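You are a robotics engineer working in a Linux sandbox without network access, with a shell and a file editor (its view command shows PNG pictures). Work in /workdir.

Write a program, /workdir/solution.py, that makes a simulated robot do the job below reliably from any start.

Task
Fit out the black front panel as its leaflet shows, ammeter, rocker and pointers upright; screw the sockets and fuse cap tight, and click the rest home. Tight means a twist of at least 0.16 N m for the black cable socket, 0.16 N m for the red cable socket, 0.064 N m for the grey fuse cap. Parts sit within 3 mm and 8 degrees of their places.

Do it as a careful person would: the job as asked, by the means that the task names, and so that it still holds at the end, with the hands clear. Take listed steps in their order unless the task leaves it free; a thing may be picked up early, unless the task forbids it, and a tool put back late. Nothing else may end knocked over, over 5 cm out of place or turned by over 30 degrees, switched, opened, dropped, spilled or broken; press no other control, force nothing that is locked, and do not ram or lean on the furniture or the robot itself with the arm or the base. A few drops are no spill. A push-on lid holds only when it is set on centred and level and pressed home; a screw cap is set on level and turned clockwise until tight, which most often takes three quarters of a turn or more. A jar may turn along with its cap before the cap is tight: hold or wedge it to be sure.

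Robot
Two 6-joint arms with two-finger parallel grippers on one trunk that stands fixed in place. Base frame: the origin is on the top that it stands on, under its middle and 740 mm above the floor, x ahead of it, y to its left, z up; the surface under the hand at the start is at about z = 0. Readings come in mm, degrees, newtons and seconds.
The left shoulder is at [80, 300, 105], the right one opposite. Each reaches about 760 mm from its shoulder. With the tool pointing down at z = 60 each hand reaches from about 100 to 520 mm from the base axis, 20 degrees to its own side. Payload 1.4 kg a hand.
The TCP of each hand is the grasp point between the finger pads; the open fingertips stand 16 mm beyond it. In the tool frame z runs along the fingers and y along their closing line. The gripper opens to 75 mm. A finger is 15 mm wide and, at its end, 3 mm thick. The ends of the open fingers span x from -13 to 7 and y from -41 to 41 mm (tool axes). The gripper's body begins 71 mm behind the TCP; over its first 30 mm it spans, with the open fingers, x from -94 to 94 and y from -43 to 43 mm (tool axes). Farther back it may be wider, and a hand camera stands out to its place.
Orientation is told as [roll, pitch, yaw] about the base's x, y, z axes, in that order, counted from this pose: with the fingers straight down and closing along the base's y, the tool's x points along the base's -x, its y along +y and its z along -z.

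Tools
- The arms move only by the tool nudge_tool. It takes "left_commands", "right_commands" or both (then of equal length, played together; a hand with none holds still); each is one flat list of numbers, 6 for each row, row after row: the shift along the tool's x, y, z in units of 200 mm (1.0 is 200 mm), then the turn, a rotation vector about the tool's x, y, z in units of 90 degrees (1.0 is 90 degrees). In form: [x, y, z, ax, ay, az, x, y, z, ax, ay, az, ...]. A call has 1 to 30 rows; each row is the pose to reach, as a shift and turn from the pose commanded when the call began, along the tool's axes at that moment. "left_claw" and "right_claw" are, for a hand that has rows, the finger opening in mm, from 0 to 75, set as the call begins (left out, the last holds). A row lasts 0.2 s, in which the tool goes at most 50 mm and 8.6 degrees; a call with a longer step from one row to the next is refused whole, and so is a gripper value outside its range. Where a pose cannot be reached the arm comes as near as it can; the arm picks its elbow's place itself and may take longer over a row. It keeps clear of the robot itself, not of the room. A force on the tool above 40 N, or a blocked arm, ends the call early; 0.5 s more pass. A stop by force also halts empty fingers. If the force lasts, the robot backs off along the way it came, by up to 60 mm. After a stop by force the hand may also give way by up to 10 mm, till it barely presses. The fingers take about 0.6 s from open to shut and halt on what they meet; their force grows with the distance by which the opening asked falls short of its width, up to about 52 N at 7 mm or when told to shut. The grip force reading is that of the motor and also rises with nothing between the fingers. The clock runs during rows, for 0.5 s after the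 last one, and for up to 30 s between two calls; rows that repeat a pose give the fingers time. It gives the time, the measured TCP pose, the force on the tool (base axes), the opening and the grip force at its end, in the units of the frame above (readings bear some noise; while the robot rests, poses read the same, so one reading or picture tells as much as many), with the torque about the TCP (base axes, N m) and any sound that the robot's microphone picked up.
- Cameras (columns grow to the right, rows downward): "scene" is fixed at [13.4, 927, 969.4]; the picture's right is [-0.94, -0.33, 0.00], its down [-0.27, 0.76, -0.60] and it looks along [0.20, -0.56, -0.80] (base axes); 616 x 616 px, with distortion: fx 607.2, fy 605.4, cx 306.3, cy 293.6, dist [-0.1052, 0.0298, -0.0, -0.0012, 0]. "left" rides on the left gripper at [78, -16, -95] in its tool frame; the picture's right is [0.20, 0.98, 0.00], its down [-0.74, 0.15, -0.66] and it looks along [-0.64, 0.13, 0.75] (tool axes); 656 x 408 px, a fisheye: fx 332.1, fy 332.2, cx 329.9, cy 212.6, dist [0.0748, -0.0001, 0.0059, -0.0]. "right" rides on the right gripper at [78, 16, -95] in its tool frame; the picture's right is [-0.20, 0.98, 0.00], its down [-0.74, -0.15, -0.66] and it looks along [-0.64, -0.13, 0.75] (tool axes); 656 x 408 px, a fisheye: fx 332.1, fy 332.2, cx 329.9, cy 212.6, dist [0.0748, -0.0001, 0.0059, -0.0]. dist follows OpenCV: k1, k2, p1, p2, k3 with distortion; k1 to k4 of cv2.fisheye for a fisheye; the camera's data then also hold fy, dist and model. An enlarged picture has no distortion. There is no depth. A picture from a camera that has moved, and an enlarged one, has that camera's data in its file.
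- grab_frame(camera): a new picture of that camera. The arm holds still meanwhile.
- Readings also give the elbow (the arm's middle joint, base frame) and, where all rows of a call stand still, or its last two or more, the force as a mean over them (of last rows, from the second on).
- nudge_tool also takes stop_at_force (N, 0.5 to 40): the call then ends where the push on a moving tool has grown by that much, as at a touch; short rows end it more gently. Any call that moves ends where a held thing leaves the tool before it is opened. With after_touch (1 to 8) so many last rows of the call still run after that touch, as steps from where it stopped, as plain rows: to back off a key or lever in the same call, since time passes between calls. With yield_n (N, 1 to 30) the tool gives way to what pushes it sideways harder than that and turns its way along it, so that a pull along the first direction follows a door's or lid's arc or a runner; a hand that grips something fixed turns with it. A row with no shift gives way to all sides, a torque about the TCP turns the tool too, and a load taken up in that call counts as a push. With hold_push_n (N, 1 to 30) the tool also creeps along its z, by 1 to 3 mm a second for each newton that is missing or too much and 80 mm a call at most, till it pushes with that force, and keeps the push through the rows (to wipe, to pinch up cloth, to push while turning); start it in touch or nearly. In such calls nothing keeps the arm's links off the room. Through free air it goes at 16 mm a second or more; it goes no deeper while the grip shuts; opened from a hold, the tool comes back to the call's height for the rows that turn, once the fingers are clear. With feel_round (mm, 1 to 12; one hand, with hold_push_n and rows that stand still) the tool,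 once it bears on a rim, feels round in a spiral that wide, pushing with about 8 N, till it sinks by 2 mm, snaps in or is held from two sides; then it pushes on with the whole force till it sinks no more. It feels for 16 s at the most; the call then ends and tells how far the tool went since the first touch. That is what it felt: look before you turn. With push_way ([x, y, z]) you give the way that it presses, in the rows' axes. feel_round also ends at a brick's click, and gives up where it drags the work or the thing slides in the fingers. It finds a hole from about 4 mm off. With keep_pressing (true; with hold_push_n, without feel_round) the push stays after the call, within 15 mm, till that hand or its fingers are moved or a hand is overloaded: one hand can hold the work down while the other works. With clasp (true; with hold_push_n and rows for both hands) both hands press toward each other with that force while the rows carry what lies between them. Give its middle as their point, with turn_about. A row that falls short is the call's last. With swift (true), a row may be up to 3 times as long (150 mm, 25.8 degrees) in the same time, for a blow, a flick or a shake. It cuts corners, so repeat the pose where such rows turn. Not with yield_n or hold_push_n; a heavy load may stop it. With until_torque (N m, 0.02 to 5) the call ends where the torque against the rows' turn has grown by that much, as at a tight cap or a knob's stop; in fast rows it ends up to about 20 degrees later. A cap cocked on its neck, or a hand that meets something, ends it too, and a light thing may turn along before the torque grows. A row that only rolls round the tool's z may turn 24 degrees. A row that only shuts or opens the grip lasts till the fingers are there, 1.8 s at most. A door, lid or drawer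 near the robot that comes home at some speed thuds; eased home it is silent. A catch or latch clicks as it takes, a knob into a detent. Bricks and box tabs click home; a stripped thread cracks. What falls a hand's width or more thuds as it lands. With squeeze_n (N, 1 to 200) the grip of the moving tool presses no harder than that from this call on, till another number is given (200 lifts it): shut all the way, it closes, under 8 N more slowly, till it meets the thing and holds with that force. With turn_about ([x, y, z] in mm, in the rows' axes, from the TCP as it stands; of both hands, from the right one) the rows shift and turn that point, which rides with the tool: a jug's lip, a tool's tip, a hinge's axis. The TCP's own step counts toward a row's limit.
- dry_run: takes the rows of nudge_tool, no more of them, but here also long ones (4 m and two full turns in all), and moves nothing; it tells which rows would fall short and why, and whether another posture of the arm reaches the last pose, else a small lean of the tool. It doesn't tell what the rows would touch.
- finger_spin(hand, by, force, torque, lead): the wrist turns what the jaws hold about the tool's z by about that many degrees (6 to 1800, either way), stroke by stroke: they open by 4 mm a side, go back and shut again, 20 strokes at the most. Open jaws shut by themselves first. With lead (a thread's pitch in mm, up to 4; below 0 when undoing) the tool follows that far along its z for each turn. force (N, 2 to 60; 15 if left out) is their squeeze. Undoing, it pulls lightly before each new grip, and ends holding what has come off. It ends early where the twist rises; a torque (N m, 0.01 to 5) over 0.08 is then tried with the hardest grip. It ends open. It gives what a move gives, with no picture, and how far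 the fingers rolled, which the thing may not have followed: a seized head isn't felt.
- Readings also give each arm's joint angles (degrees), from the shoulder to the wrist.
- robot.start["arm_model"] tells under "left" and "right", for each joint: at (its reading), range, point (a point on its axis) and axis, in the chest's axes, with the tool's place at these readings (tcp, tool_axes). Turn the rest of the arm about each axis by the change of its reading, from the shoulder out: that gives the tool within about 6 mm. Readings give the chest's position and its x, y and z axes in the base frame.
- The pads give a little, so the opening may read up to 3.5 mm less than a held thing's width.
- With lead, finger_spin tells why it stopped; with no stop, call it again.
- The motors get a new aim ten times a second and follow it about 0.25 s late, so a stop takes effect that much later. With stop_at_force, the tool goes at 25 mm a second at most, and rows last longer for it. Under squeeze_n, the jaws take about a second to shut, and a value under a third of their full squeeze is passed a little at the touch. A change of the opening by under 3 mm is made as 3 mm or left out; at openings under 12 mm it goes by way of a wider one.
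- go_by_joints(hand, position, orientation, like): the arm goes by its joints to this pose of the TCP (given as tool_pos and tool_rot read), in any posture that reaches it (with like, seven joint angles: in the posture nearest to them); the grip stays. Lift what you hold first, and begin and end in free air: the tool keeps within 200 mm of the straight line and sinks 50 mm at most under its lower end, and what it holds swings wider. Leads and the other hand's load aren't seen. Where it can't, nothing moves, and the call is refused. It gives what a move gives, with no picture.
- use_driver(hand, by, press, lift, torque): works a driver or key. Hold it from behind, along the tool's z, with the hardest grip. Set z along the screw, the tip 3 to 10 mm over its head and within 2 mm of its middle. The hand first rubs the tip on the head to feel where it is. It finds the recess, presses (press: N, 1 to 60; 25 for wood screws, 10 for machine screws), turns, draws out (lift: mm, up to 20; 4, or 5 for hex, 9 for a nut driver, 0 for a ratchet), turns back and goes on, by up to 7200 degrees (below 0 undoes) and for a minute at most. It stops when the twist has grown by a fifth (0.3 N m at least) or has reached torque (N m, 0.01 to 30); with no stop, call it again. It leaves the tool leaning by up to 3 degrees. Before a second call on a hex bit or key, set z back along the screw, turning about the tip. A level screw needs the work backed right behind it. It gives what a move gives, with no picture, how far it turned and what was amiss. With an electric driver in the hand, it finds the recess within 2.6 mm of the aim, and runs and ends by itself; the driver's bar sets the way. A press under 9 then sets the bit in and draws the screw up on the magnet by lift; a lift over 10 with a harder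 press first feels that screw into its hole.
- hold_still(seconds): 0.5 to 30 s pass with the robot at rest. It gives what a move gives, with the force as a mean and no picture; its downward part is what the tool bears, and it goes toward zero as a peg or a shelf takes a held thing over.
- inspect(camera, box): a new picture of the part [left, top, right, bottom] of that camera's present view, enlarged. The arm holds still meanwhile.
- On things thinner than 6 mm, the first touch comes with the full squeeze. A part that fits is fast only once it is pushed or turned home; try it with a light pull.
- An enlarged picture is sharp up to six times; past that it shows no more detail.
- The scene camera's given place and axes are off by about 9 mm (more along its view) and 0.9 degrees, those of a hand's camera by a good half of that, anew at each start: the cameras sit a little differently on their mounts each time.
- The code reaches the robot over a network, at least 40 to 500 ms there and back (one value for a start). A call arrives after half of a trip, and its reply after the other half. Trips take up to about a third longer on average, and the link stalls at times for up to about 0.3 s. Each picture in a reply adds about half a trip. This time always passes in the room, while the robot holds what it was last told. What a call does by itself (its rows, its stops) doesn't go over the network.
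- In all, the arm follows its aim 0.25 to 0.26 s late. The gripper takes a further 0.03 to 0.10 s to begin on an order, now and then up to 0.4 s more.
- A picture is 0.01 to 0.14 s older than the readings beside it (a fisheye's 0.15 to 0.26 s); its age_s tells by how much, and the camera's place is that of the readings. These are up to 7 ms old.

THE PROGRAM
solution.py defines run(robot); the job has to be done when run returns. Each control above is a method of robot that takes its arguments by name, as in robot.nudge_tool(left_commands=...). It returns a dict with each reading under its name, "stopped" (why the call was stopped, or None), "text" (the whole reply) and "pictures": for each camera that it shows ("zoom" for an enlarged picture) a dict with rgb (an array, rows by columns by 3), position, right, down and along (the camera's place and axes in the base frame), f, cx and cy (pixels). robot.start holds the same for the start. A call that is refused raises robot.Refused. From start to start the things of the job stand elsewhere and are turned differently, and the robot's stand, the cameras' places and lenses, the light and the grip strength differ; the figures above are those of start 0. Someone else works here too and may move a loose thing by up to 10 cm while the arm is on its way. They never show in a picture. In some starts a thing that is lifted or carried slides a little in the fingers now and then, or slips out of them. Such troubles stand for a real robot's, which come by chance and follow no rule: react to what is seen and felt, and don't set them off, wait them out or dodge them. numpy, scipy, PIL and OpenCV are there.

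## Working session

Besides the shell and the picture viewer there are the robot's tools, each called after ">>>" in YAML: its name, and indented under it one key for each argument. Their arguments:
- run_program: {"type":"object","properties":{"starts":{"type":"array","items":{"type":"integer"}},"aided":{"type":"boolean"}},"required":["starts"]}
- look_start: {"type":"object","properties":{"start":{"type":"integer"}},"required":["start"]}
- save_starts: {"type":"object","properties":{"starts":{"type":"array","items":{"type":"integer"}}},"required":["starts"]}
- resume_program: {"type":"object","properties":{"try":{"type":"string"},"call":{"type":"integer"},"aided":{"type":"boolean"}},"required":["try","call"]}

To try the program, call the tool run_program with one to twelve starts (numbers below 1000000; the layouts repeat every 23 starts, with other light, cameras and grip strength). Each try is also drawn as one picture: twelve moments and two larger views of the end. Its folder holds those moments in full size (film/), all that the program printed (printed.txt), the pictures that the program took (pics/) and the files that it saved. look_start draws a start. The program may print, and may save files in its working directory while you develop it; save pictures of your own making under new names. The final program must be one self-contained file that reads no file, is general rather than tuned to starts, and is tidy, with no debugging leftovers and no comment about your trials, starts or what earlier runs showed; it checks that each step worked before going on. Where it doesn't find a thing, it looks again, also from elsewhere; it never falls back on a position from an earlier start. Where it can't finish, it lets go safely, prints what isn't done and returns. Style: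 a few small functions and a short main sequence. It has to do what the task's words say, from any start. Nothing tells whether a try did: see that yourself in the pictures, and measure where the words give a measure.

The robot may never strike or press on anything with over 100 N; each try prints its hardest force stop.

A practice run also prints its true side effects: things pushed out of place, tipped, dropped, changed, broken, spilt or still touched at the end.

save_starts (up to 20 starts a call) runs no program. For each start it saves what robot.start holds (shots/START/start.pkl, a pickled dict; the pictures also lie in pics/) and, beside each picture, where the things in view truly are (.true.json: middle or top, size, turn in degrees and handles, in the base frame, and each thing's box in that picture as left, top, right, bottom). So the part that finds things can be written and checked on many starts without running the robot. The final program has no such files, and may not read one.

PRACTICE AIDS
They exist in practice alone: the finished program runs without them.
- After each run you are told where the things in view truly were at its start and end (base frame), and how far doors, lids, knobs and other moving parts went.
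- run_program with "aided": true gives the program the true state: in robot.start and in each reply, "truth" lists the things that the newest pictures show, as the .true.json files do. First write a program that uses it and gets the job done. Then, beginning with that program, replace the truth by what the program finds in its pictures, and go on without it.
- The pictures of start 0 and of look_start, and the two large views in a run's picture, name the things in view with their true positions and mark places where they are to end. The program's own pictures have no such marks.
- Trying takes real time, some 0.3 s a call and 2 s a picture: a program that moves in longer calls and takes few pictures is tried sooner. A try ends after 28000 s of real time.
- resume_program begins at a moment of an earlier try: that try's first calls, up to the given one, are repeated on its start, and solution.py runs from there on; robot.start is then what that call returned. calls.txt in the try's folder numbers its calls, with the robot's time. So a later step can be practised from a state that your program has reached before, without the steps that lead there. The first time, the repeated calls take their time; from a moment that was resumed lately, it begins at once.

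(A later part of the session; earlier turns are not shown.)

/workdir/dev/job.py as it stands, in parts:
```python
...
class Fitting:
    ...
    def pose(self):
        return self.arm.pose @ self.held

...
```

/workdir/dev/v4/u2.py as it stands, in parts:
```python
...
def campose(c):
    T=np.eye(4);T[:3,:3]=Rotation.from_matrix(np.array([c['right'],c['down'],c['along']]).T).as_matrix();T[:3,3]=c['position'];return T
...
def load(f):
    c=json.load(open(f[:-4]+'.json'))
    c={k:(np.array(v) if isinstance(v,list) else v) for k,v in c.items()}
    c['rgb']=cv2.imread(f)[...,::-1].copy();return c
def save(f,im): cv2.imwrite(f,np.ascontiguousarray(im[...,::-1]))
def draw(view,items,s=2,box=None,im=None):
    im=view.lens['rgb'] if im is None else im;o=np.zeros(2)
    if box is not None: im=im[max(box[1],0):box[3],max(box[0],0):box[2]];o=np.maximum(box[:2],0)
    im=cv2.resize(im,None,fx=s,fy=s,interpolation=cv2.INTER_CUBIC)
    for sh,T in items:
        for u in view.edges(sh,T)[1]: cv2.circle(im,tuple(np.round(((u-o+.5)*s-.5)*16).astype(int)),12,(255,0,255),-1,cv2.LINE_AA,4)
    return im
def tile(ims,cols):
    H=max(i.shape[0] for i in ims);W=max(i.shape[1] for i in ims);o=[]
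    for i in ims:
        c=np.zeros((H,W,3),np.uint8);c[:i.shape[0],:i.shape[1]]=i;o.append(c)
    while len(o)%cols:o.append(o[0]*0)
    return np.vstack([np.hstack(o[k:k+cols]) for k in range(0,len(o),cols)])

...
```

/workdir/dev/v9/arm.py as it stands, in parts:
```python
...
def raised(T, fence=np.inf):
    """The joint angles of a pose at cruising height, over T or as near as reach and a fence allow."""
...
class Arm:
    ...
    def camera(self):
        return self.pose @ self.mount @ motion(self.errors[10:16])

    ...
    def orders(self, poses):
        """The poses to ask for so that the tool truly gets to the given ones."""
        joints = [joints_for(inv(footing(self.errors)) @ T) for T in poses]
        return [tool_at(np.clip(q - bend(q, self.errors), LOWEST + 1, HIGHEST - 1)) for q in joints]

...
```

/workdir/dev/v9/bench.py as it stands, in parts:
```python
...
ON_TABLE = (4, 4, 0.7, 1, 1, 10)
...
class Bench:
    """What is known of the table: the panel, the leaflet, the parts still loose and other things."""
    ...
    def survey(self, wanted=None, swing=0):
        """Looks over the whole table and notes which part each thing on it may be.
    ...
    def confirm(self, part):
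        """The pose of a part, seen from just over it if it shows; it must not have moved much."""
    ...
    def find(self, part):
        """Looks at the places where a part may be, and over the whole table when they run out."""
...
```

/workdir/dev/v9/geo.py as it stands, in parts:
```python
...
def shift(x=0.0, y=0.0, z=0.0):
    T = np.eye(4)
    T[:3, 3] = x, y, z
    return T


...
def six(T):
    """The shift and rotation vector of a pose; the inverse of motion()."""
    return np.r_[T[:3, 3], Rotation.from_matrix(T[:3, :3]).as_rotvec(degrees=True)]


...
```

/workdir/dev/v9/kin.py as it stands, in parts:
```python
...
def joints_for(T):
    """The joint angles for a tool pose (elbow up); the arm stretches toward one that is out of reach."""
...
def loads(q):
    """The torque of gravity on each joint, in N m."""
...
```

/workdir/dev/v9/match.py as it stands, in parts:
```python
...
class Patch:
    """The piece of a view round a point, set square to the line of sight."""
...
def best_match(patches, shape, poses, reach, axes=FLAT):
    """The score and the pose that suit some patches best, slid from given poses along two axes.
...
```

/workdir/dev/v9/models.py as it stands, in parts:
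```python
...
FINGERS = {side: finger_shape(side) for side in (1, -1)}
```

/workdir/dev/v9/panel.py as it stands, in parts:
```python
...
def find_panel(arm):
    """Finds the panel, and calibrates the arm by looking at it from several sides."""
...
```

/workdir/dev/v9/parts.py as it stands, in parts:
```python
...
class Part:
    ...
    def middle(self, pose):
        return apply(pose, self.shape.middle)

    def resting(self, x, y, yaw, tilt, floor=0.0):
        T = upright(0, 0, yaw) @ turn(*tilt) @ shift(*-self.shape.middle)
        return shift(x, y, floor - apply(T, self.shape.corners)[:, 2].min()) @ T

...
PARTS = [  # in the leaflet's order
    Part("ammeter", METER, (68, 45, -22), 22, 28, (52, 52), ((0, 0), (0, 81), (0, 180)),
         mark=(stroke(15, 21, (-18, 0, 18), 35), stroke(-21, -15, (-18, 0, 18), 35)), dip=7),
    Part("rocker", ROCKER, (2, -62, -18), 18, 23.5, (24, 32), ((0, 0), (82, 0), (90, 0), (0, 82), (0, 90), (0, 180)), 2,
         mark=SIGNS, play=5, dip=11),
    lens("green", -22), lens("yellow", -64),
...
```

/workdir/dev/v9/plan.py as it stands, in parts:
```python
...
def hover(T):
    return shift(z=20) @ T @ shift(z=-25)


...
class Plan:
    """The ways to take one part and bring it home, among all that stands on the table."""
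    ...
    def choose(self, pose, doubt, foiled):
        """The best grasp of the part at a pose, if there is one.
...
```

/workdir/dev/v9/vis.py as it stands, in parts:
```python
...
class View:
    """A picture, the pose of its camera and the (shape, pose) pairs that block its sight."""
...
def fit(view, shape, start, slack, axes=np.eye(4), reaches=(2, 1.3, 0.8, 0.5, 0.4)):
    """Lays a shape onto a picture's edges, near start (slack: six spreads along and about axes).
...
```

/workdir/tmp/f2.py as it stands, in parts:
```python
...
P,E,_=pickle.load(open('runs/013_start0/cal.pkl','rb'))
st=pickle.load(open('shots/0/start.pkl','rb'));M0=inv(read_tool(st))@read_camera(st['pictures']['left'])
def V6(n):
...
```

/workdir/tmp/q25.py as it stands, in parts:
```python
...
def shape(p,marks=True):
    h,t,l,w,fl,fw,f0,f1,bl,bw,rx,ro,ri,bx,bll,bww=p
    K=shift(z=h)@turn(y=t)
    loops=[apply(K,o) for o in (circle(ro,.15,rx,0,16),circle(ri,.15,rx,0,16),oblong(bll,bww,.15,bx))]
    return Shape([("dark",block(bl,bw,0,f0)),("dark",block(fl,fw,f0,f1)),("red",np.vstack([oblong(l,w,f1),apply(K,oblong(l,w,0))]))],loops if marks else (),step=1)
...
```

View /workdir/tmp/m1.png

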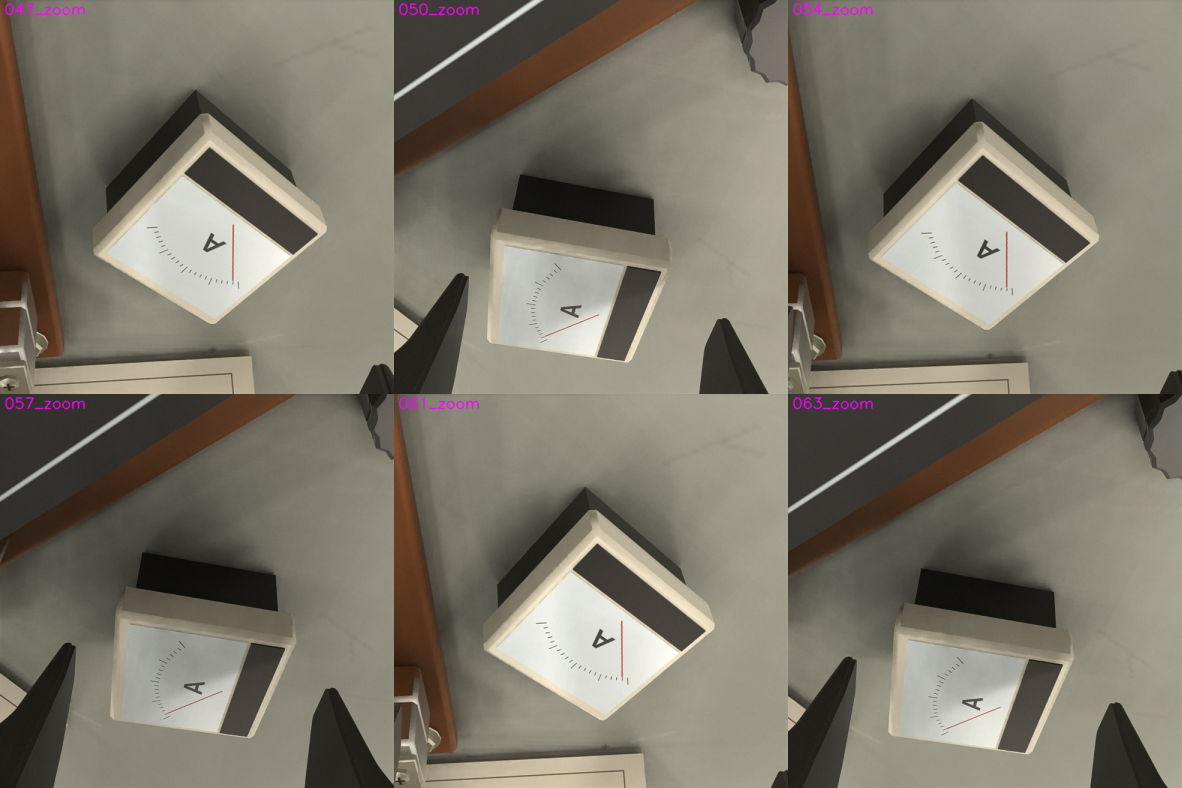

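```bash
cd /workdir && cat runs/041_start306/pics/050_zoom.json; echo; sed -n '/^class View/,$p' dev/vis.py; cat dev/u2.py | head -50; python3 - <<'E'
import glob,re
import numpy as np
R={}
for f in sorted(glob.glob('runs/03[1-7]_*/log.txt')):
    part=None
    for l in open(f):
        if '=====' in l: part=l.split('=====')[1].strip()
        if '] confirm' in l:
            w=l.split(); v=[float(x) for x in re.findall(r'-?\d+\.?\d*',l.split('confirm')[1])]
            R.setdefault(part,[]).append((v[-2],v[-1],np.hypot(*v[:2]),f[5:17]))
for p,a in R.items():
    s=np.array([x[:2] for x in a]);print(p,len(a),np.percentile(s[:,0],[10,50]),np.percentile(s[:,1],[10,50]),[(x[0],x[1],round(float(x[2]),1),x[3]) for x in sorted(a) if x[0]<0.19 or x[1]<0.25])
E
```

```text
{"position": [382.2, 465.4, 156.3], "right": [-0.8675, 0.4963, 0.0327], "down": [0.3323, 0.5292, 0.7807], "along": [0.3701, 0.6882, -0.624], "f": 863.7, "cx": 344.8, "cy": 565.2, "age_s": 0.153}
class View:
    """A picture, the pose of its camera and the (shape, pose) pairs that block its sight."""

    def __init__(self, picture, camera, screens=()):
        self.lens, self.camera, self.screens = picture, camera, []
        self.floor = 0.0  # the height of the top that it looks at
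        self.rgb = cv2.GaussianBlur(picture["rgb"].astype(np.float32), (0, 0), 0.7)
        self.clear = np.pad(np.ones(np.subtract(self.rgb.shape[:2], 2), np.float32), 1)
        for shape, pose in screens:
            self.screen(shape, pose)

    def screen(self, shape, pose):
        self.screens.append((shape, pose))
        self.cover(shape, pose)

    def cover(self, shape, pose):
        """Strikes what a shape hides out of the map of clear pixels."""
        for _, points in shape.solids:
            points = apply(inv(self.camera) @ pose, points)
            chords = np.linspace(points[:, None], points[None], 9).reshape(-1, 3)
            chords = chords[chords[:, 2] > 0.2 * norm(chords, axis=1)]
            if len(chords):
                hull = cv2.convexHull(np.int32(to_pixels(self.lens, chords)))
                cv2.fillConvexPoly(self.clear, hull, 0)
                cv2.polylines(self.clear, [hull], True, 0, int(self.lens["f"] / 60))

    @property
    def table(self):
        """The colour of the table: that of most of the plain, lighter pixels."""
        rgb = self.rgb[::6, ::6][self.clear[::6, ::6] > 0]
        light = rgb.min(1)
        return np.median(rgb[light >= np.percentile(light, 40)], 0)

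    def pixels(self, points):
        return to_pixels(self.lens, apply(inv(self.camera), points))

    def sample(self, pixels, image=None):
        maps = pixels.astype(np.float32)
        return cv2.remap(self.rgb if image is None else image, maps[..., 0], maps[..., 1],
                         cv2.INTER_LINEAR, borderMode=cv2.BORDER_REPLICATE)

    def shows(self, points):
        u = self.pixels(points)
        seen = ((u > 3) & (u < np.array(self.rgb.shape[1::-1]) - 4)).all(1)
        for shape, pose in self.screens:
            back = inv(pose)
            seen &= shape.hits(apply(back, self.camera[:3, 3]), apply(back, points), 1.5).min(0) > 1
        return seen

    def edges(self, shape, pose):
        """Visible edge points of a shape, their pixels, normals and which are white strokes."""
        e = shape.seen_edges((inv(pose) @ self.camera)[:3, 3])
        e = e[self.shows(apply(pose, e[:, :3]))]
        u = self.pixels(apply(pose, e[:, :3]))
        along = self.pixels(apply(pose, e[:, :3] + 0.1 * e[:, 3:6])) - u
        across = along[:, ::-1] * (1, -1) / (norm(along, axis=1, keepdims=True) + 1e-9)
        return e[:, :3], u, across, e[:, 13] > 0

    def scale(self, pose):
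        """Pixels to the millimetre at a pose."""
        return self.lens["f"] / norm(pose[:3, 3] - self.camera[:3, 3])


def match_edges(view, shape, pose, reach):
    """Looks across each visible edge, up to reach mm, for where the picture has it."""
    points, u, across, white = view.edges(shape, pose)
    if len(points) < 8:
        return None
    scale = view.scale(pose)
    span = max(reach * scale, 2.0)
    steps = np.arange(-int(2 * span + 3 * scale) - 8, int(2 * span + 3 * scale) + 9) / 2
    profile = np.sqrt(view.sample(u[:, None] + steps[:, None] * across[:, None]) + 10)
    blur = 2 * max(0.8, span / 10)
    strength = norm(gaussian_filter1d(profile, blur, 1, order=1), axis=2) * blur
    line = gaussian_filter1d(profile.min(2), 2 * max(0.6, 0.4 * scale), 1)
    line -= grey_opening(line, size=(1, int(2 * max(6, 3.5 * scale)) | 1))
    strength[white] = line[white] / 2
    left, peak, right = strength[:, :-2], strength[:, 1:-1], strength[:, 2:]
    steps = steps[1:-1]
    peaks = peak * ((peak >= left) & (peak > right) & (abs(steps) <= span))
    best = np.arange(len(u)), (np.sqrt(peaks) * np.exp(-(steps / span) ** 2)).argmax(1)
    bulge = (right - left)[best] / np.maximum(2 * peak - left - right, 1e-6)[best]
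    offset = steps[best[1]] + np.clip(bulge, -1, 1) / 4
    weight = peaks[best] ** 2 / (peaks[best] ** 2 + 0.25 ** 2)
    return points, across, (u * across).sum(1) + offset, weight, max(span / 4, 0.5)


def align(view, shape, start, slack, tries=1500):
    """The pose near start whose white strokes best cover the picture's, by a narrowing search."""
    rng, size = np.random.default_rng(0), view.scale(start)
    grey = np.sqrt(view.rgb.min(2) + 10)
    ground = cv2.morphologyEx(grey, cv2.MORPH_OPEN, np.ones((int(max(6, 4 * size)) | 1,) * 2))
    marks = (grey - ground > 1) & (ground < 0.85 * np.percentile(grey, 95))
    gap = cv2.distanceTransform((~marks).astype(np.uint8), cv2.DIST_L2, 3) / size
    for width in (1, 0.5, 0.3, 0.2, 0.12, 0.07, 0.04):
        points, u, _, white = view.edges(shape, start)
        if white.sum() < 8:
            break
        slopes = np.array([view.pixels(apply(start @ motion(probe), points[white])) - u[white]
                           for probe in np.eye(6) * 0.01]) / 0.01
        moves = rng.normal(size=(tries, 6)) * slack * width
        moves[0] = 0
        far = view.sample(u[white] + np.tensordot(moves, slopes, 1), gap)
        start = start @ motion(moves[np.minimum(far, 1 + 5 * width).mean(1).argmin()])
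    return start


def fit(view, shape, start, slack, axes=np.eye(4), reaches=(2, 1.3, 0.8, 0.5, 0.4)):
    """Lays a shape onto a picture's edges, near start (slack: six spreads along and about axes).

    Returns its pose and the share of its visible edges that the picture bears out."""
    pivot = shift(*apply(start, shape.middle) - axes[:3, 3]) @ axes
    x, support, local = np.zeros(6), 0.0, inv(pivot) @ start
    for reach in reaches:
        matches = match_edges(view, shape, pivot @ motion(x) @ local, reach)
        if matches is None:
            return start, 0.0
        points, across, aim, weight, spread = matches
        errors = np.array([(view.pixels(apply(pivot @ motion(x + probe) @ local, points))
                            * across).sum(1) - aim for probe in np.eye(7, 6, -1) * 0.01]) / spread
        error, slope = errors[0], (errors[1:] - errors[0]).T / 0.01
        prior, change = np.diag(10 / np.square(slack)), np.zeros(6)
        for _ in range(6):
            trust = weight / (1 + (error + slope @ change) ** 2)
            change = -np.linalg.solve((slope.T * trust) @ slope + prior,
                                      (slope.T * trust) @ error + prior @ x)
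        x += change
        support = np.mean(weight * (abs(error + slope @ change) < 2))
    return pivot @ motion(x) @ local, support
import pickle,json,glob,sys,time
for f in ('geo','kin','vis','models'): exec(open(f'/workdir/dev/{f}.py').read())
np.set_printoptions(precision=2,suppress=True,linewidth=170)
def campose(c):
    T=np.eye(4);T[:3,:3]=Rotation.from_matrix(np.array([c['right'],c['down'],c['along']]).T).as_matrix();T[:3,3]=c['position'];return T
def toolpose(r):
    T=shift(*r['left_tool_pos']);T[:3,:3]=Rotation.from_euler('xyz',r['left_tool_rot'],degrees=True).as_matrix()@np.diag([-1.,1,-1]);return T
def load(f):
    c=json.load(open(f[:-4]+'.json'))
    c={k:(np.array(v) if isinstance(v,list) else v) for k,v in c.items()}
    c['rgb']=cv2.imread(f)[...,::-1].copy();return c
def save(f,im): cv2.imwrite(f,np.ascontiguousarray(im[...,::-1]))
def draw(view,items,s=2,box=None,im=None):
    im=view.lens['rgb'] if im is None else im;o=np.zeros(2)
    if box is not None: im=im[max(box[1],0):box[3],max(box[0],0):box[2]];o=np.maximum(box[:2],0)
    im=cv2.resize(im,None,fx=s,fy=s,interpolation=cv2.INTER_CUBIC)
    for sh,T in items:
        for u in view.edges(sh,T)[1]: cv2.circle(im,tuple(np.round(((u-o+.5)*s-.5)*16).astype(int)),12,(255,0,255),-1,cv2.LINE_AA,4)
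    return im
def tile(ims,cols):
    H=max(i.shape[0] for i in ims);W=max(i.shape[1] for i in ims);o=[]
    for i in ims:
        c=np.zeros((H,W,3),np.uint8);c[:i.shape[0],:i.shape[1]]=i;o.append(c)
    while len(o)%cols:o.append(o[0]*0)
    return np.vstack([np.hstack(o[k:k+cols]) for k in range(0,len(o),cols)])

from scipy.spatial import cKDTree
def fit_params(build,x0,sig,reaches=(2,1,.6,.4,.3),step=.02,verbose=True):
    """build(x)-> list of (view,shape,pose)"""
    x0=np.array(x0,float);x=x0.copy();sig=np.array(sig,float)
    for reach in reaches:
        data=[]
        for v,sh,T in build(x):
            m=match_edges(v,sh,T,reach);p,n,aim,w,spread=m
            u=v.pixels(apply(T,p));data.append((u+n*(aim-(u*n).sum(1))[:,None],n,w,spread))
        def res(x):
            o=[]
            for (v,sh,T),(m,n,w,spread) in zip(build(x),data):
                _,u,a,_=v.edges(sh,T)
                f=lambda n:np.c_[n[:,0]**2-n[:,1]**2,2*n[:,0]*n[:,1]]*15
                _,i=cKDTree(np.c_[u,f(a)]).query(np.c_[m,f(n)]);o.append(((m-u[i])*a[i]).sum(1)*np.sign((a[i]*n).sum(1))/spread)
            return np.concatenate(o)
        w=np.concatenate([d[2] for d in data]);e=res(x)
        J=np.array([np.clip((res(x+step*d)-e)/step,-60,60) for d in np.eye(len(x))]).T;dx=np.zeros(len(x));Pm=np.diag(3/sig**2)
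        for _ in range(8):
            t=w/(1+(e+J@dx)**2);dx=-np.linalg.solve((J.T*t)@J+Pm,(J.T*t)@e+Pm@(x-x0))
        x+=dx
    if verbose: print('support',np.mean(w*(abs(e+J@dx)<2)).round(2),'sd',np.sqrt(np.diag(inv((J.T*t)@J+Pm))))
    return x
for f in ('parts','match','arm','panel','bench','plan'): exec(open(f'/workdir/dev/{f}.py').read())
ammeter 51 [0.53 0.58] [0.61 0.69] [(0.01, 0.02, 10.9, '031_start246'), (0.02, 0.03, 13.7, '037_start282')]
rocker 100 [0.4  0.57] [0.44 0.53] [(0.01, 0.01, 13.4, '031_start231'), (0.01, 0.02, 14.6, '035_start262')]
green lens 76 [0.28  0.485] [0.51 0.64] [(0.12, 0.31, 7.2, '031_start231'), (0.13, 0.32, 6.8, '031_start231'), (0.14, 0.22, 7.2, '031_start231'), (0.14, 0.3, 7.6, '031_start231'), (0.16, 0.24, 8.0, '031_start231')]
yellow lens 81 [0.31 0.5 ] [0.56 0.65] [(0.0, 0.01, 4.5, '031_start235'), (0.0, 0.01, 11.2, '035_start277'), (0.01, 0.05, 12.0, '034_start254'), (0.02, 0.03, 8.1, '034_start256')]
black socket 51 [0.47 0.59] [0.41 0.46] []
red socket 48 [0.334 0.44 ] [0.4  0.44] [(0.02, 0.03, 11.4, '034_start240'), (0.02, 0.07, 9.8, '035_start260')]
fuse 36 [0.285 0.39 ] [0.465 0.55 ] []
fuse cap 52 [0.363 0.46 ] [0.331 0.38 ] [(0.0, 0.02, 13.1, '035_start275')]
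red knob 56 [0.51 0.6 ] [0.43 0.5 ] [(0.13, 0.16, 16.3, '034_start259'), (0.22, 0.22, 16.6, '032_start6/l')]
blue knob 56 [0.53 0.63] [0.53 0.56] [(0.0, 0.02, 9.6, '034_start231')]
```

```bash
cd /workdir && cat > tmp/q30.py <<'E'
exec(open('/workdir/dev/u2.py').read())
note=show=lambda *a:None
part=PARTS[0]; ims=[]
for n in (47,50,57,63):
    p=load(f'runs/041_start306/pics/{n:03d}_zoom.png'); cam=campose(p)
    v=View(p,cam)
    # place: ray through the picture's middle at z=18
    d=cam[:3,:3]@np.array([(p['rgb'].shape[1]/2-p['cx'])/p['f'],(p['rgb'].shape[0]/2-p['cy'])/p['f'],1]); c=cam[:3,3]+d*(18-cam[2,3])/d[2]
    best=[]
    for fl in (-12,-8,-4,0,4,8,12):
        poses=[part.resting(*c[:2],yaw,(0,0),fl) for yaw in range(0,90,5)]
        s,T=best_match([Patch(v,c,90)],part.shape,poses,22)
        T2,sup=fit(v,part.shape,T,(4,4,4,3,3,10)); best.append((sup,s,fl,T2))
    sup,s,fl,T=max(best,key=lambda b:b[0]); print(n,[(round(b[0],2),round(b[1],2)) for b in best])
    P=Patch(v,part.middle(T),72)
    s,T1=best_match([P],part.shape,[T],14); T2,sup=fit(v,part.shape,T1,ON_TABLE)
    print('  at true pose: score',s,'support',sup,'moved',(T1-T)[:3,3], 'table',v.table)
    ims+= [cv2.resize(draw(v,[(part.shape,T)],1),(300,300))]+[cv2.resize(np.uint8(255*np.dstack([P.colours[k]]*3)),(300,300)) for k in('pale','dark','round')]
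save('tmp/m1.png',tile(ims,8))
E
python3 tmp/q30.py
```

```text
47 [(np.float32(0.24), 0.36), (np.float32(0.28), 0.38), (np.float32(0.63), 0.38), (np.float32(0.2), 0.36), (np.float32(0.17), 0.35), (np.float32(0.14), 0.34), (np.float32(0.17), 0.34)]
  at true pose: score 0.6103041809551479 support 0.6293001 moved [0. 0. 0.] table [147.95 144.94 128.82]
50 [(np.float32(0.05), 0.1), (np.float32(0.06), 0.1), (np.float32(0.22), 0.11), (np.float32(0.09), 0.17), (np.float32(0.12), 0.18), (np.float32(0.2), 0.2), (np.float32(0.22), 0.18)]
  at true pose: score 0.16446742593878994 support 0.2109279 moved [ 9. 10.  0.] table [158.56 154.89 138.44]
57 [(np.float32(0.07), 0.12), (np.float32(0.09), 0.19), (np.float32(0.11), 0.19), (np.float32(0.21), 0.25), (np.float32(0.28), 0.26), (np.float32(0.31), 0.21), (np.float32(0.16), 0.22)]
  at true pose: score 0.35559560049657973 support 0.3087618 moved [ 0.  -0.5  0. ] table [135.03 132.04 117.3 ]
63 [(np.float32(0.06), 0.1), (np.float32(0.07), 0.1), (np.float32(0.17), 0.12), (np.float32(0.08), 0.19), (np.float32(0.11), 0.18), (np.float32(0.18), 0.21), (np.float32(0.22), 0.19)]
  at true pose: score 0.33993197426165417 support 0.319993 moved [-2.  2.  0.] table [150.56 147.05 130.84]
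```

View /workdir/tmp/m1.png

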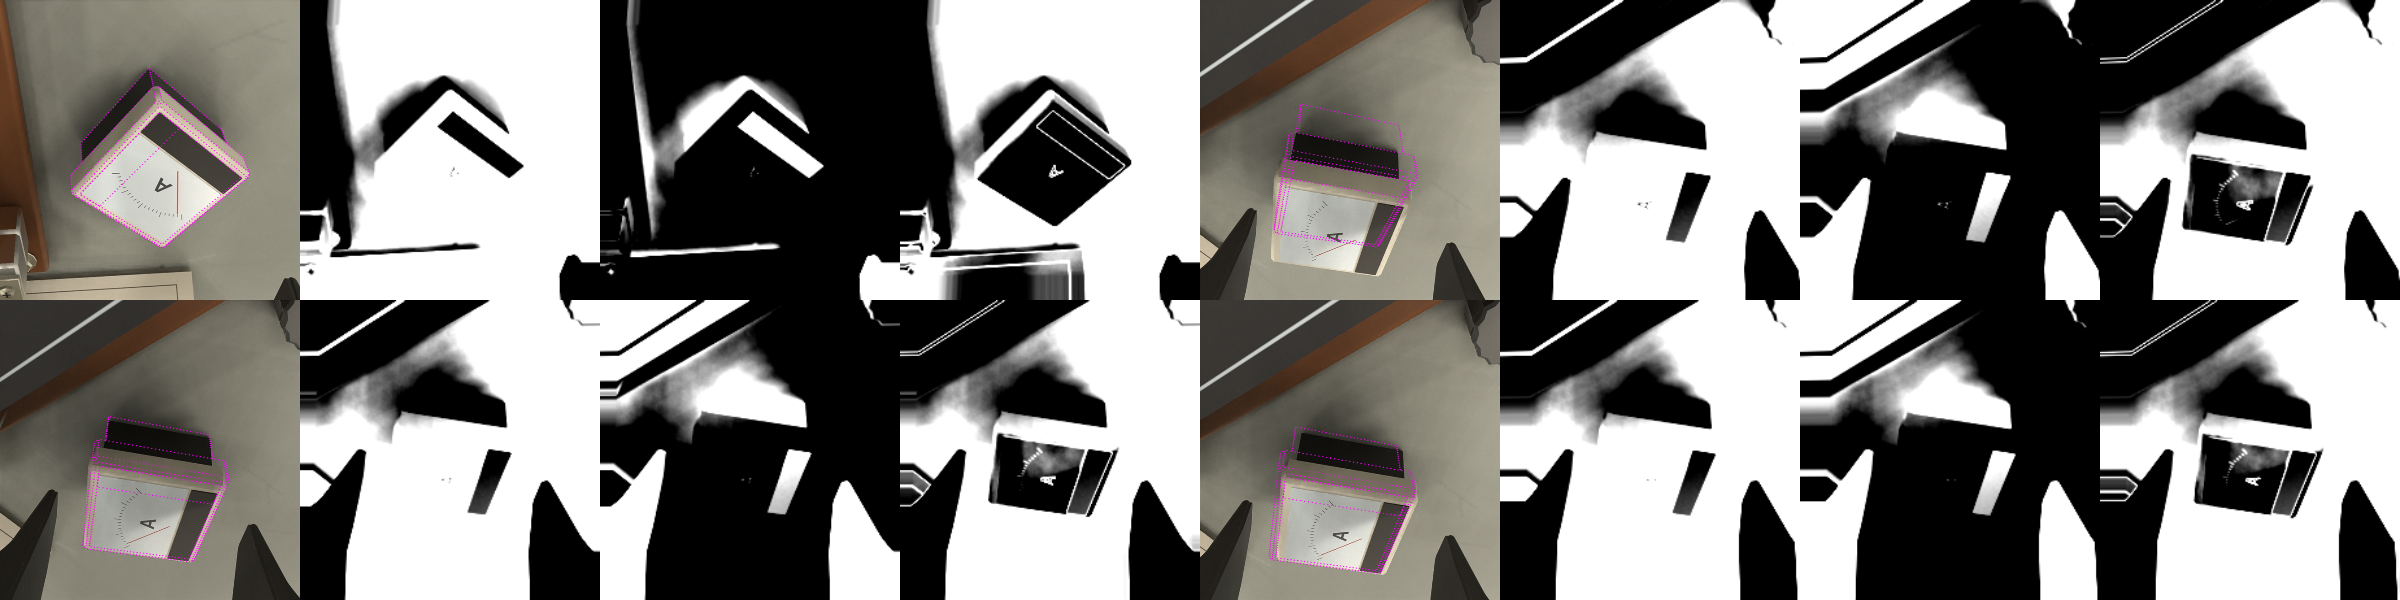

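```bash
cd /workdir && cat > tmp/q31.py <<'E'
exec(open('/workdir/dev/u2.py').read())
run_,limit=sys.argv[1],int(sys.argv[2])
note=lambda *a:print(*[round(float(x),2) if isinstance(x,(float,np.floating)) else x for x in a]) if a[0] not in('guess','panel') else None
ims=[]
def show(view,shape,pose,part): ims.append(cv2.resize(draw(view,[(shape,pose)],1),(400,400)))
files=iter(sorted(f for f in glob.glob(f'runs/{run_}/pics/*.png') if '/000_' not in f))
class R:
    start=pickle.load(open('shots/0/start.pkl','rb'))
    def grab_frame(s,**k): return {'pictures':{'left':load(next(files))}}
    def inspect(s,**k): f=next(files);print(f[-12:],k['box']);return {'pictures':{'zoom':load(f)}}
class A(Arm):
    def travel(s,goal,left_claw=None): s.read=s.orders([goal])[0]; s.width=s.width if left_claw is None else left_claw
    def can_reach(s,*a): return True
r=R(); r.start['pictures']['left']=load(f'runs/{run_}/pics/000_left.png')|{k:r.start['pictures']['left'][k] for k in('position','right','down','along')}
arm=A(r); bench=Bench(arm,find_panel(arm)); print(six(bench.panel),arm.errors); bench.survey()
part=PARTS[0]
for k in range(limit):
    seen=bench.find(part); g=Plan(bench,part).choose(seen,k,[])
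    arm.travel(hover(g.tool),left_claw=g.opening)
    look=bench.look; V=[]
    bench.look=lambda *a:(V.append(look(*a)),V[-1])[1]
    try: bench.confirm(part)
    except Mishap as e: print(e)
    bench.look=look; v=V[0]
    ims.append(cv2.resize(draw(v,[(part.shape,seen)],1),(400,400)))
    s,T=best_match([Patch(v,part.middle(seen),100)],part.shape,[seen],40); T,sup=fit(v,part.shape,T,ON_TABLE)
    print('  wide',s,sup,(T-seen)[:3,3]); bench.blanks=[]
save('tmp/m1.png',tile(ims,3))
E
time python3 tmp/q31.py 041_start306 2
```

```text
[399.64 395.44  50.     0.     0.    -0.99] [ 0.   -0.5  -0.24 -5.4  -2.56 -0.93  0.02  0.03  0.17  0.42  2.18 -5.78 -2.63 -0.07  0.13  0.11 -0.8   0.01 -0.11]
leaflet [144. -18. -50.   0.   0.   0.]
047_zoom.png [246, 36, 418, 209]
measure ammeter [('ammeter', 0.51), ('ammeter', 0.15), ('ammeter', 0.13)]
  at [ 58.53 171.64 -30.69] low 1.64 tilt 1.0 yaw -42.2 0.71
plan 7.95 4.83 lean 15.0 tilt 15.84 pad [-0. -0. 28.] open 66.0 direct
050_zoom.png [217, 10, 441, 234]
shows 1.0
confirm [6.34 5.37 0.25] [-0.52 -0.85  1.63] 0.17 0.12
it is not where it was
  wide 0.4565884731499551 0.19675626 [16.43 18.63  0.2 ]
054_zoom.png [246, 36, 418, 209]
measure ammeter [('ammeter', 0.5), ('ammeter', 0.15), ('ammeter', 0.14)]
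  at [ 60.13 169.44 -30.97] low 1.35 tilt 1.0 yaw -42.5 0.68
plan 7.95 4.83 lean 15.0 tilt 15.86 pad [-0.  0. 28.] open 66.0 direct
057_zoom.png [217, 10, 441, 234]
shows 1.0
confirm [0.4  4.09 0.24] [-0.8  -0.25  0.02] 0.18 0.17
it is not where it was
  wide 0.4671764813293504 0.18150085 [11.75 18.23 -0.5 ]
real	0m29.545s
user	0m30.001s
sys	0m0.579s
```

View /workdir/tmp/m1.png

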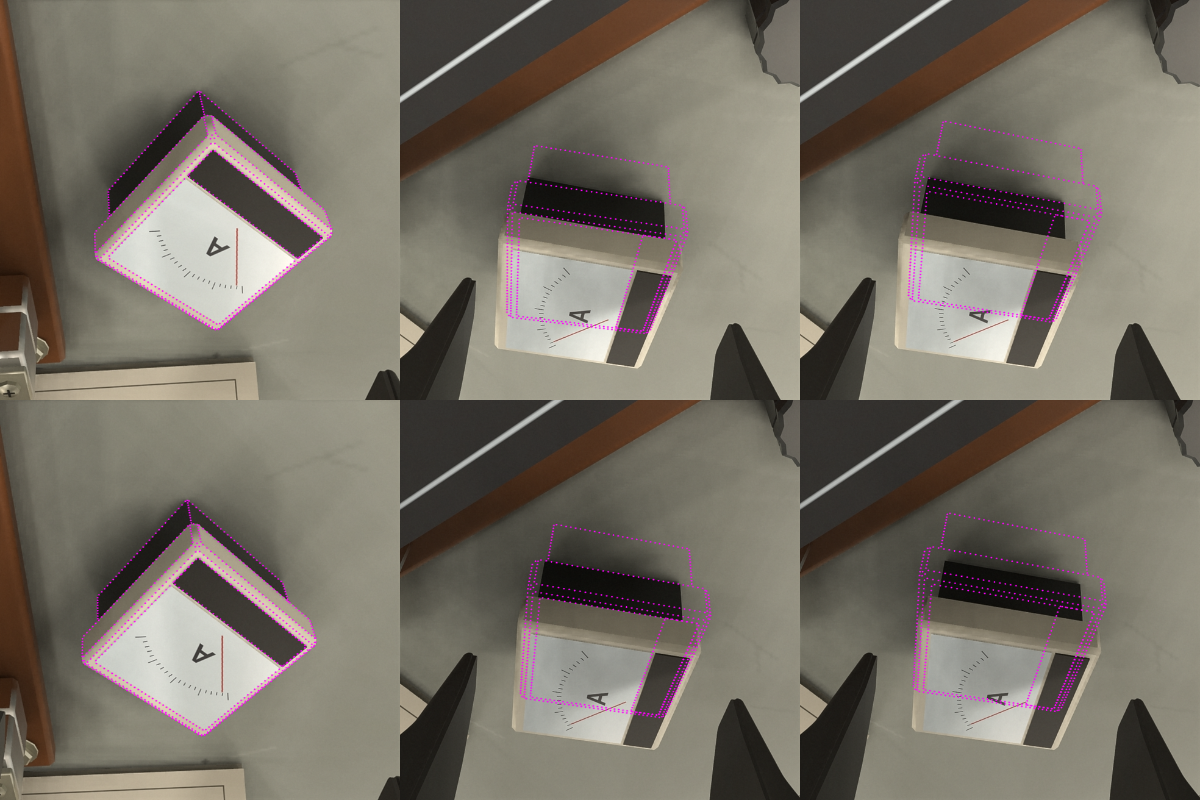

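```bash
cd /workdir && sed -n 1,60p dev/kin.py && python3 - <<'E'
s=open('tmp/q31.py').read()
s=s.replace("bench.blanks=[]\n","""bench.blanks=[]
    best=max((fit(v,part.shape,shift(*d)@T,(10,10,10,5,5,10),reaches=(5,4,3,2,1.3,.8,.5,.4)) for z in(-12,-6,0,6,12) for d in [(v.camera[:3,3]-part.middle(T))/170*z]),key=lambda b:b[1])
    ims[-2]=cv2.resize(draw(v,[(part.shape,best[0])]+[(FINGERS[sd],arm.pose@shift(y=sd*arm.width/2)) for sd in FINGERS],1),(400,400))
    cam=seen@inv(best[0])@v.camera
    q=joints_for(arm.read)
    print('  free',best[1],'cam err (cam frame)',six(inv(v.camera)@cam),'world',(cam-v.camera)[:3,3],'q',q,'loads',loads(q))
    print('  dq',joints_for(cam@inv(v.camera)@arm.pose)-joints_for(arm.pose))
""").replace("bench.survey()","bench.survey()\nfor rd,_ in arm.sightings: print(joints_for(rd),loads(joints_for(rd)))")
s=s.replace("seen=bench.find(part);","seen=bench.find(part); print('  measured at',joints_for(arm.read),loads(joints_for(arm.read)));")
open('tmp/q31.py','w').write(s)
E
python3 tmp/q31.py 041_start306 3; cp tmp/m1.png tmp/m2.png; python3 tmp/q31.py 036_start283 2 | tail -22
```

```text
# ---------------------------------------------------------------- the left arm's kinematics

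FOOT = np.array([60.0, 300.0, 105.0])
# Each joint: its offset from the joint before, its axis, its reading in the straight posture.
JOINTS = [(FOOT, (0, 0, -1), 0), ((20, 0, 0), (0, 1, 0), 0), ((0, 0, 264), (0, 1, 0), 90),
          ((245, 0, 60), (0, 1, 0), 0), ((74, 0, 0), (0, 0, 1), 90), ((0, 0, 0), (-1, 0, 0), 0)]
LOWEST, HIGHEST = np.array([-148, -88, 16, -88, 2, -118]), np.array([173, 118, 175, 88, 178, 118])
STIFFNESS = np.array([80, 80, 80, 10, 10, 10])  # N m per radian
TOOL = shift(166.3, 0, -44) @ turn(y=90)
DOWN = turn(y=180)


def links(q):
    frames, T = [], np.eye(4)
    for (offset, axis, straight), angle in zip(JOINTS, q):
        T = T @ shift(*offset) @ turn(*np.multiply(axis, angle - straight))
        frames.append(T)
    return frames


def tool_at(q):
    return links(q)[-1] @ TOOL


def joints_for(T):
    """The joint angles for a tool pose (elbow up); the arm stretches toward one that is out of reach."""
    wrist = (T @ inv(TOOL))[:3, 3] - FOOT
    swing = heading(wrist)
    wrist, z = apply(turn(z=-swing), [wrist, T[:3, 2]])
    pitch = np.radians(90 + wrap(heading((z[0], -z[2])) - 90))
    out, up = wrist[0] - 20 - 74 * np.cos(pitch), wrist[2] + 74 * np.sin(pitch)
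    span = np.hypot(out, up)
    cosine = (span ** 2 + 264 ** 2 - 245 ** 2 - 60 ** 2) / (2 * span * 264)
    lean = np.arctan2(out, up) - np.arccos(np.clip(cosine, -1, 1))
    fore = np.arctan2(264 * np.cos(lean) - up, out - 264 * np.sin(lean)) + np.arctan2(60, 245)
    q = np.r_[-swing, np.degrees([lean, fore - lean + np.pi / 2, pitch - fore, np.arccos(-z[1])]), 0]
    q[5] = -heading((inv(tool_at(q)) @ T)[:3, 0])
    return q


def slack_of(q):
    """Degrees to the nearest joint limit."""
    return np.minimum(q - LOWEST, HIGHEST - q).min()


def own_room(q, opening):
    """Roughly by how many mm the hand keeps the distance that the robot demands from its upper arm and foot."""
    frames, half = links(q), opening / 2 + 5
    *hand, tip = apply(frames[5] @ TOOL,
                       [(79, -20, -120), (-7, half, -52), (-7, -half, -52), (-36, 0, -73), (-18, 0, -5)])
    hand = apply(inv(frames[1]), hand)
    hand[:, 2] -= np.clip(hand[:, 2], 0, 264)
    tip -= FOOT[0], np.clip(tip[1], FOOT[1] - 70, FOOT[1] + 70), 0
    return min(*norm(hand, axis=1) - (62, 70, 70, 91), norm(tip) - 72)


def loads(q):
    """The torque of gravity on each joint, in N m."""
    frames = links(q)
    masses = [(mass, apply(T, centre)) for T, mass, centre in zip(
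[399.64 395.44  50.     0.     0.    -0.99] [ 0.   -0.5  -0.24 -5.4  -2.56 -0.93  0.02  0.03  0.17  0.42  2.18 -5.78 -2.63 -0.07  0.13  0.11 -0.8   0.01 -0.11]
leaflet [144. -18. -50.   0.   0.   0.]
[-17.16 -16.32  99.76  79.95  90.75   3.15] [ 0.    2.7   4.81  0.64 -0.01 -0.  ]
[-16.19  25.7   68.81  87.31  91.36   0.24] [ 0.    7.9   4.63  0.2  -0.01 -0.  ]
[-34.6   22.33  81.12  84.29  71.84  55.11] [ 0.    7.44  4.58  0.05  0.16 -0.  ]
[-19.68 -11.95 117.03  55.53  95.16  87.8 ] [ 0.    3.67  5.23  0.7  -0.04  0.  ]
[  1.86  11.42  84.29  84.11 115.4   50.32] [ 0.    6.19  4.7   0.25 -0.23 -0.  ]
[  1.12  22.02  80.18  85.36 108.4  -51.95] [ 0.    7.4   4.58  0.06 -0.16  0.  ]
[-18.94 -12.7  116.38  58.32  81.35 -81.78] [ 0.    3.54  5.2   0.67  0.08 -0.  ]
[-30.64  -6.48 106.68  65.09  71.65 -13.78] [ 0.    4.24  5.09  0.59  0.16 -0.  ]
047_zoom.png [246, 36, 418, 209]
measure ammeter [('ammeter', 0.51), ('ammeter', 0.15), ('ammeter', 0.13)]
  at [ 58.53 171.64 -30.69] low 1.64 tilt 1.0 yaw -42.2 0.71
  measured at [-29.96  37.12  55.61  81.61  93.68 -40.55] [ 0.    9.33  4.78  0.38 -0.03 -0.  ]
plan 7.95 4.83 lean 15.0 tilt 15.84 pad [-0. -0. 28.] open 66.0 direct
050_zoom.png [217, 10, 441, 234]
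shows 1.0
confirm [6.34 5.37 0.25] [-0.52 -0.85  1.63] 0.17 0.12
it is not where it was
  wide 0.4565884731499551 0.19675626 [16.43 18.63  0.2 ]
  free 0.6429668 cam err (cam frame) [  3.75 -10.04  -1.33   2.01   0.41   0.15] world [-6.42 -4.04 -7.69] q [-33.31  42.91  55.76  73.02  96.3   14.66] loads [ 0.   10.07  4.94  0.45 -0.06 -0.  ]
  dq [-0.17 -0.77  3.81 -1.05 -0.53  0.11]
054_zoom.png [246, 36, 418, 209]
measure ammeter [('ammeter', 0.5), ('ammeter', 0.15), ('ammeter', 0.14)]
  at [ 60.13 169.44 -30.97] low 1.35 tilt 1.0 yaw -42.5 0.68
  measured at [-30.54  38.53  52.74  83.17  93.55 -40.18] [ 0.    9.45  4.75  0.38 -0.03 -0.  ]
plan 7.95 4.83 lean 15.0 tilt 15.86 pad [-0.  0. 28.] open 66.0 direct
057_zoom.png [217, 10, 441, 234]
shows 1.0
confirm [0.4  4.09 0.24] [-0.8  -0.25  0.02] 0.18 0.17
it is not where it was
  wide 0.4671764813293504 0.18150085 [11.75 18.23 -0.5 ]
  free 0.6503344 cam err (cam frame) [ 0.84 -8.88 -1.74  1.52  0.02  0.31] world [-3.93 -5.25 -6.3 ] q [-32.8   43.05  56.31  72.95  96.04  14.47] loads [ 0.   10.07  4.93  0.43 -0.05  0.  ]
  dq [ 0.24 -0.64  3.1  -0.97 -0.4   0.1 ]
061_zoom.png [246, 36, 418, 209]
measure ammeter [('ammeter', 0.51), ('ammeter', 0.15), ('ammeter', 0.13)]
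  at [ 59.66 169.74 -30.77] low 1.56 tilt 1.0 yaw -42.5 0.69
  measured at [-30.21  37.91  53.47  82.59  93.55 -40.64] [ 0.    9.4   4.77  0.39 -0.03  0.  ]
plan 7.94 4.82 lean 15.0 tilt 15.86 pad [ 0.  0. 28.] open 66.0 direct
063_zoom.png [217, 10, 441, 234]
shows 1.0
confirm [ 9.35  8.25 -0.2 ] [-0.03 -0.42 -0.05] 0.17 0.11
it is not where it was
  wide 0.44968434891691406 0.18325779 [16.81 22.32  0.14]
  free 0.65529096 cam err (cam frame) [  2.84 -11.5   -2.1    2.09   0.25   0.51] world [-6.41 -5.78 -8.38] q [-32.8   42.73  55.79  73.37  96.02  14.78] loads [ 0.   10.04  4.93  0.44 -0.05  0.  ]
  dq [ 0.13 -0.87  4.17 -1.17 -0.4   0.03]
  wide 0.09933904593138161 0.20154361 [-36.51  15.77  -0.79]
  free 0.23537275 cam err (cam frame) [-32.28   3.45   3.52   0.62  -3.5   -0.94] world [ 29.9  -12.76   3.08] q [-33.26  43.11  54.18  72.77  96.2   14.77] loads [ 0.   10.11  4.96  0.49 -0.06  0.  ]
  dq [  3.01   7.09 -13.04   5.21  -2.36   1.26]
054_zoom.png [245, 16, 427, 197]
measure ammeter [('ammeter', 0.08), ('ammeter', 0.08), ('ammeter', 0.07)]
058_zoom.png [275, 0, 462, 187]
measure ammeter []
062_left.png [245, 16, 427, 197]
measure ammeter []
leaflet [144. -18. -50.   0.   0.  -0.]
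087_zoom.png [245, 16, 427, 197]
measure ammeter [('ammeter', 0.45), ('ammeter', 0.13), ('ammeter', 0.12)]
  at [  8.9  196.84 -30.42] low 1.89 tilt 1.0 yaw -41.91 0.7
  measured at [-39.31  36.78  65.93  68.04  95.23   9.4 ] [ 0.    9.5   4.99  0.47 -0.05 -0.  ]
plan 8.02 4.69 lean 15.0 tilt 15.63 pad [-0.  0. 28.] open 66.0 direct
094_zoom.png [214, 0, 453, 238]
shows 1.0
confirm [1.09 5.99 0.05] [-0.01 -0.37 -0.49] 0.07 0.16
it is not where it was
  wide 0.2108692579064624 0.11158393 [17.83 20.46 -0.06]
  free 0.26040533 cam err (cam frame) [ 10.3  -22.64  -1.32  -1.47  -2.02  -2.51] world [-15.24  -7.12 -18.37] q [-39.43  37.14  66.45  68.    95.38   9.58] loads [ 0.    9.52  4.97  0.45 -0.05  0.  ]
  dq [-1.15 -5.82 13.04 -9.69 -2.8  -0.6 ]
```

View /workdir/tmp/m2.png

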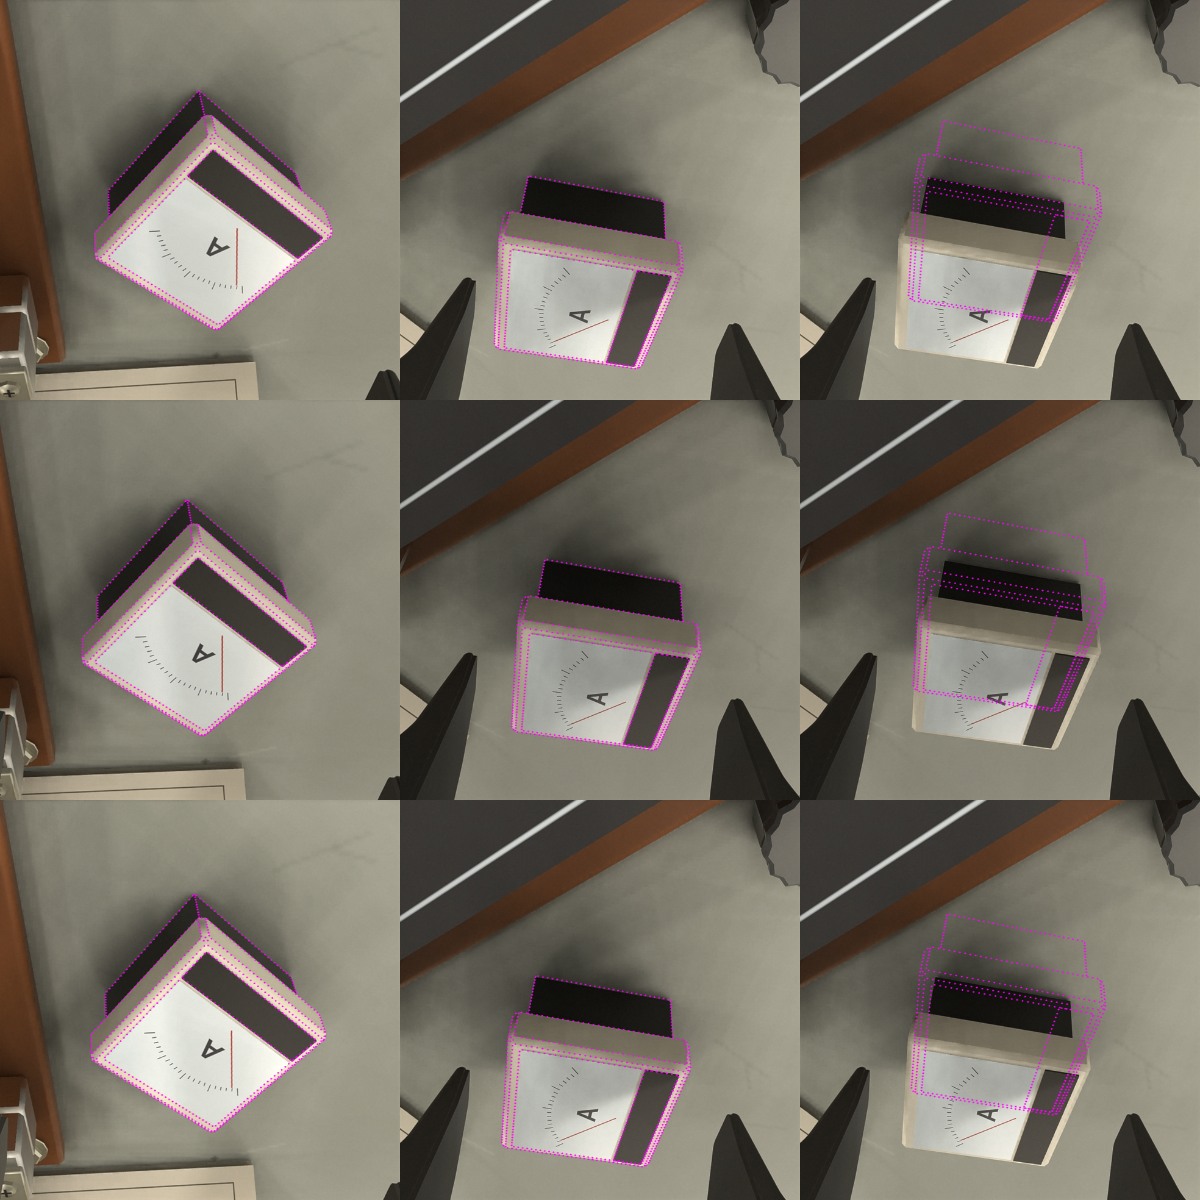

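```bash
cd /workdir && python3 - <<'E'
s=open('tmp/q31.py').read()
s=s.replace("    look=bench.look;","    print('  commanded',joints_for(arm.read),arm.read[:3,3],'raised',raised(hover(g.tool),arm.fence))\n    look=bench.look;")
s=s.replace("    print('  dq',","    print('  read',arm.read[:3,3]);print('  dq',")
open('tmp/q31.py','w').write(s)
E
python3 tmp/q31.py 041_start306 2 | grep -A20 "047_zoom" | cut -c1-220; sed -n 36,62p runs/041_start306/calls.txt | tr '\n' '|'
```

```text
047_zoom.png [246, 36, 418, 209]
measure ammeter [('ammeter', 0.51), ('ammeter', 0.15), ('ammeter', 0.13)]
  at [ 58.53 171.64 -30.69] low 1.64 tilt 1.0 yaw -42.2 0.71
  measured at [-29.96  37.12  55.61  81.61  93.68 -40.55] [ 0.    9.33  4.78  0.38 -0.03 -0.  ]
plan 7.95 4.83 lean 15.0 tilt 15.84 pad [-0. -0. 28.] open 66.0 direct
  commanded [-33.19  42.94  54.51  72.96  96.44  15.04] [431.51 551.75  81.71] raised [-33.21  40.53  45.29  78.8   93.81  14.09]
050_zoom.png [217, 10, 441, 234]
shows 1.0
confirm [6.34 5.37 0.25] [-0.52 -0.85  1.63] 0.17 0.12
it is not where it was
  wide 0.4565884731499551 0.19675626 [16.43 18.63  0.2 ]
  free 0.6429668 cam err (cam frame) [  3.75 -10.04  -1.33   2.01   0.41   0.15] world [-6.42 -4.04 -7.69] q [-33.31  42.91  55.76  73.02  96.3   14.66] loads [ 0.   10.07  4.94  0.45 -0.06 -0.  ]
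  read [426.82 549.62  76.62]
  dq [-0.17 -0.77  3.81 -1.05 -0.53  0.11]
054_zoom.png [246, 36, 418, 209]
measure ammeter [('ammeter', 0.5), ('ammeter', 0.15), ('ammeter', 0.14)]
  at [ 60.13 169.44 -30.97] low 1.35 tilt 1.0 yaw -42.5 0.68
  measured at [-30.54  38.53  52.74  83.17  93.55 -40.18] [ 0.    9.45  4.75  0.38 -0.03 -0.  ]
plan 7.95 4.83 lean 15.0 tilt 15.86 pad [-0.  0. 28.] open 66.0 direct
  commanded [-32.87  42.92  54.62  72.86  96.44  15.06] [432.98 549.68  81.42] raised [-32.89  40.52  45.32  78.76  93.82  14.11]
057_zoom.png [217, 10, 441, 234]
36 89.7 s inspect|37 95.3 s nudge_tool|38 95.4 s inspect|39 96.9 s nudge_tool|40 100.9 s nudge_tool|41 101.0 s inspect|42 106.4 s nudge_tool|43 106.5 s inspect|44 108.1 s nudge_tool|45 112.5 s nudge_tool|46 112.6 s inspect|47 118.1 s nudge_tool|48 118.2 s inspect|49 119.8 s nudge_tool|50 124.0 s nudge_tool|51 124.1 s inspect|52 125.3 s dry_run|53 131.3 s nudge_tool|54 131.4 s inspect|55 135.5 s nudge_tool|56 135.6 s inspect|57 143.0 s nudge_tool|58 144.1 s nudge_tool|59 144.2 s grab_frame|60 147.1 s nudge_tool|61 147.2 s grab_frame|62 149.7 s nudge_tool|
```

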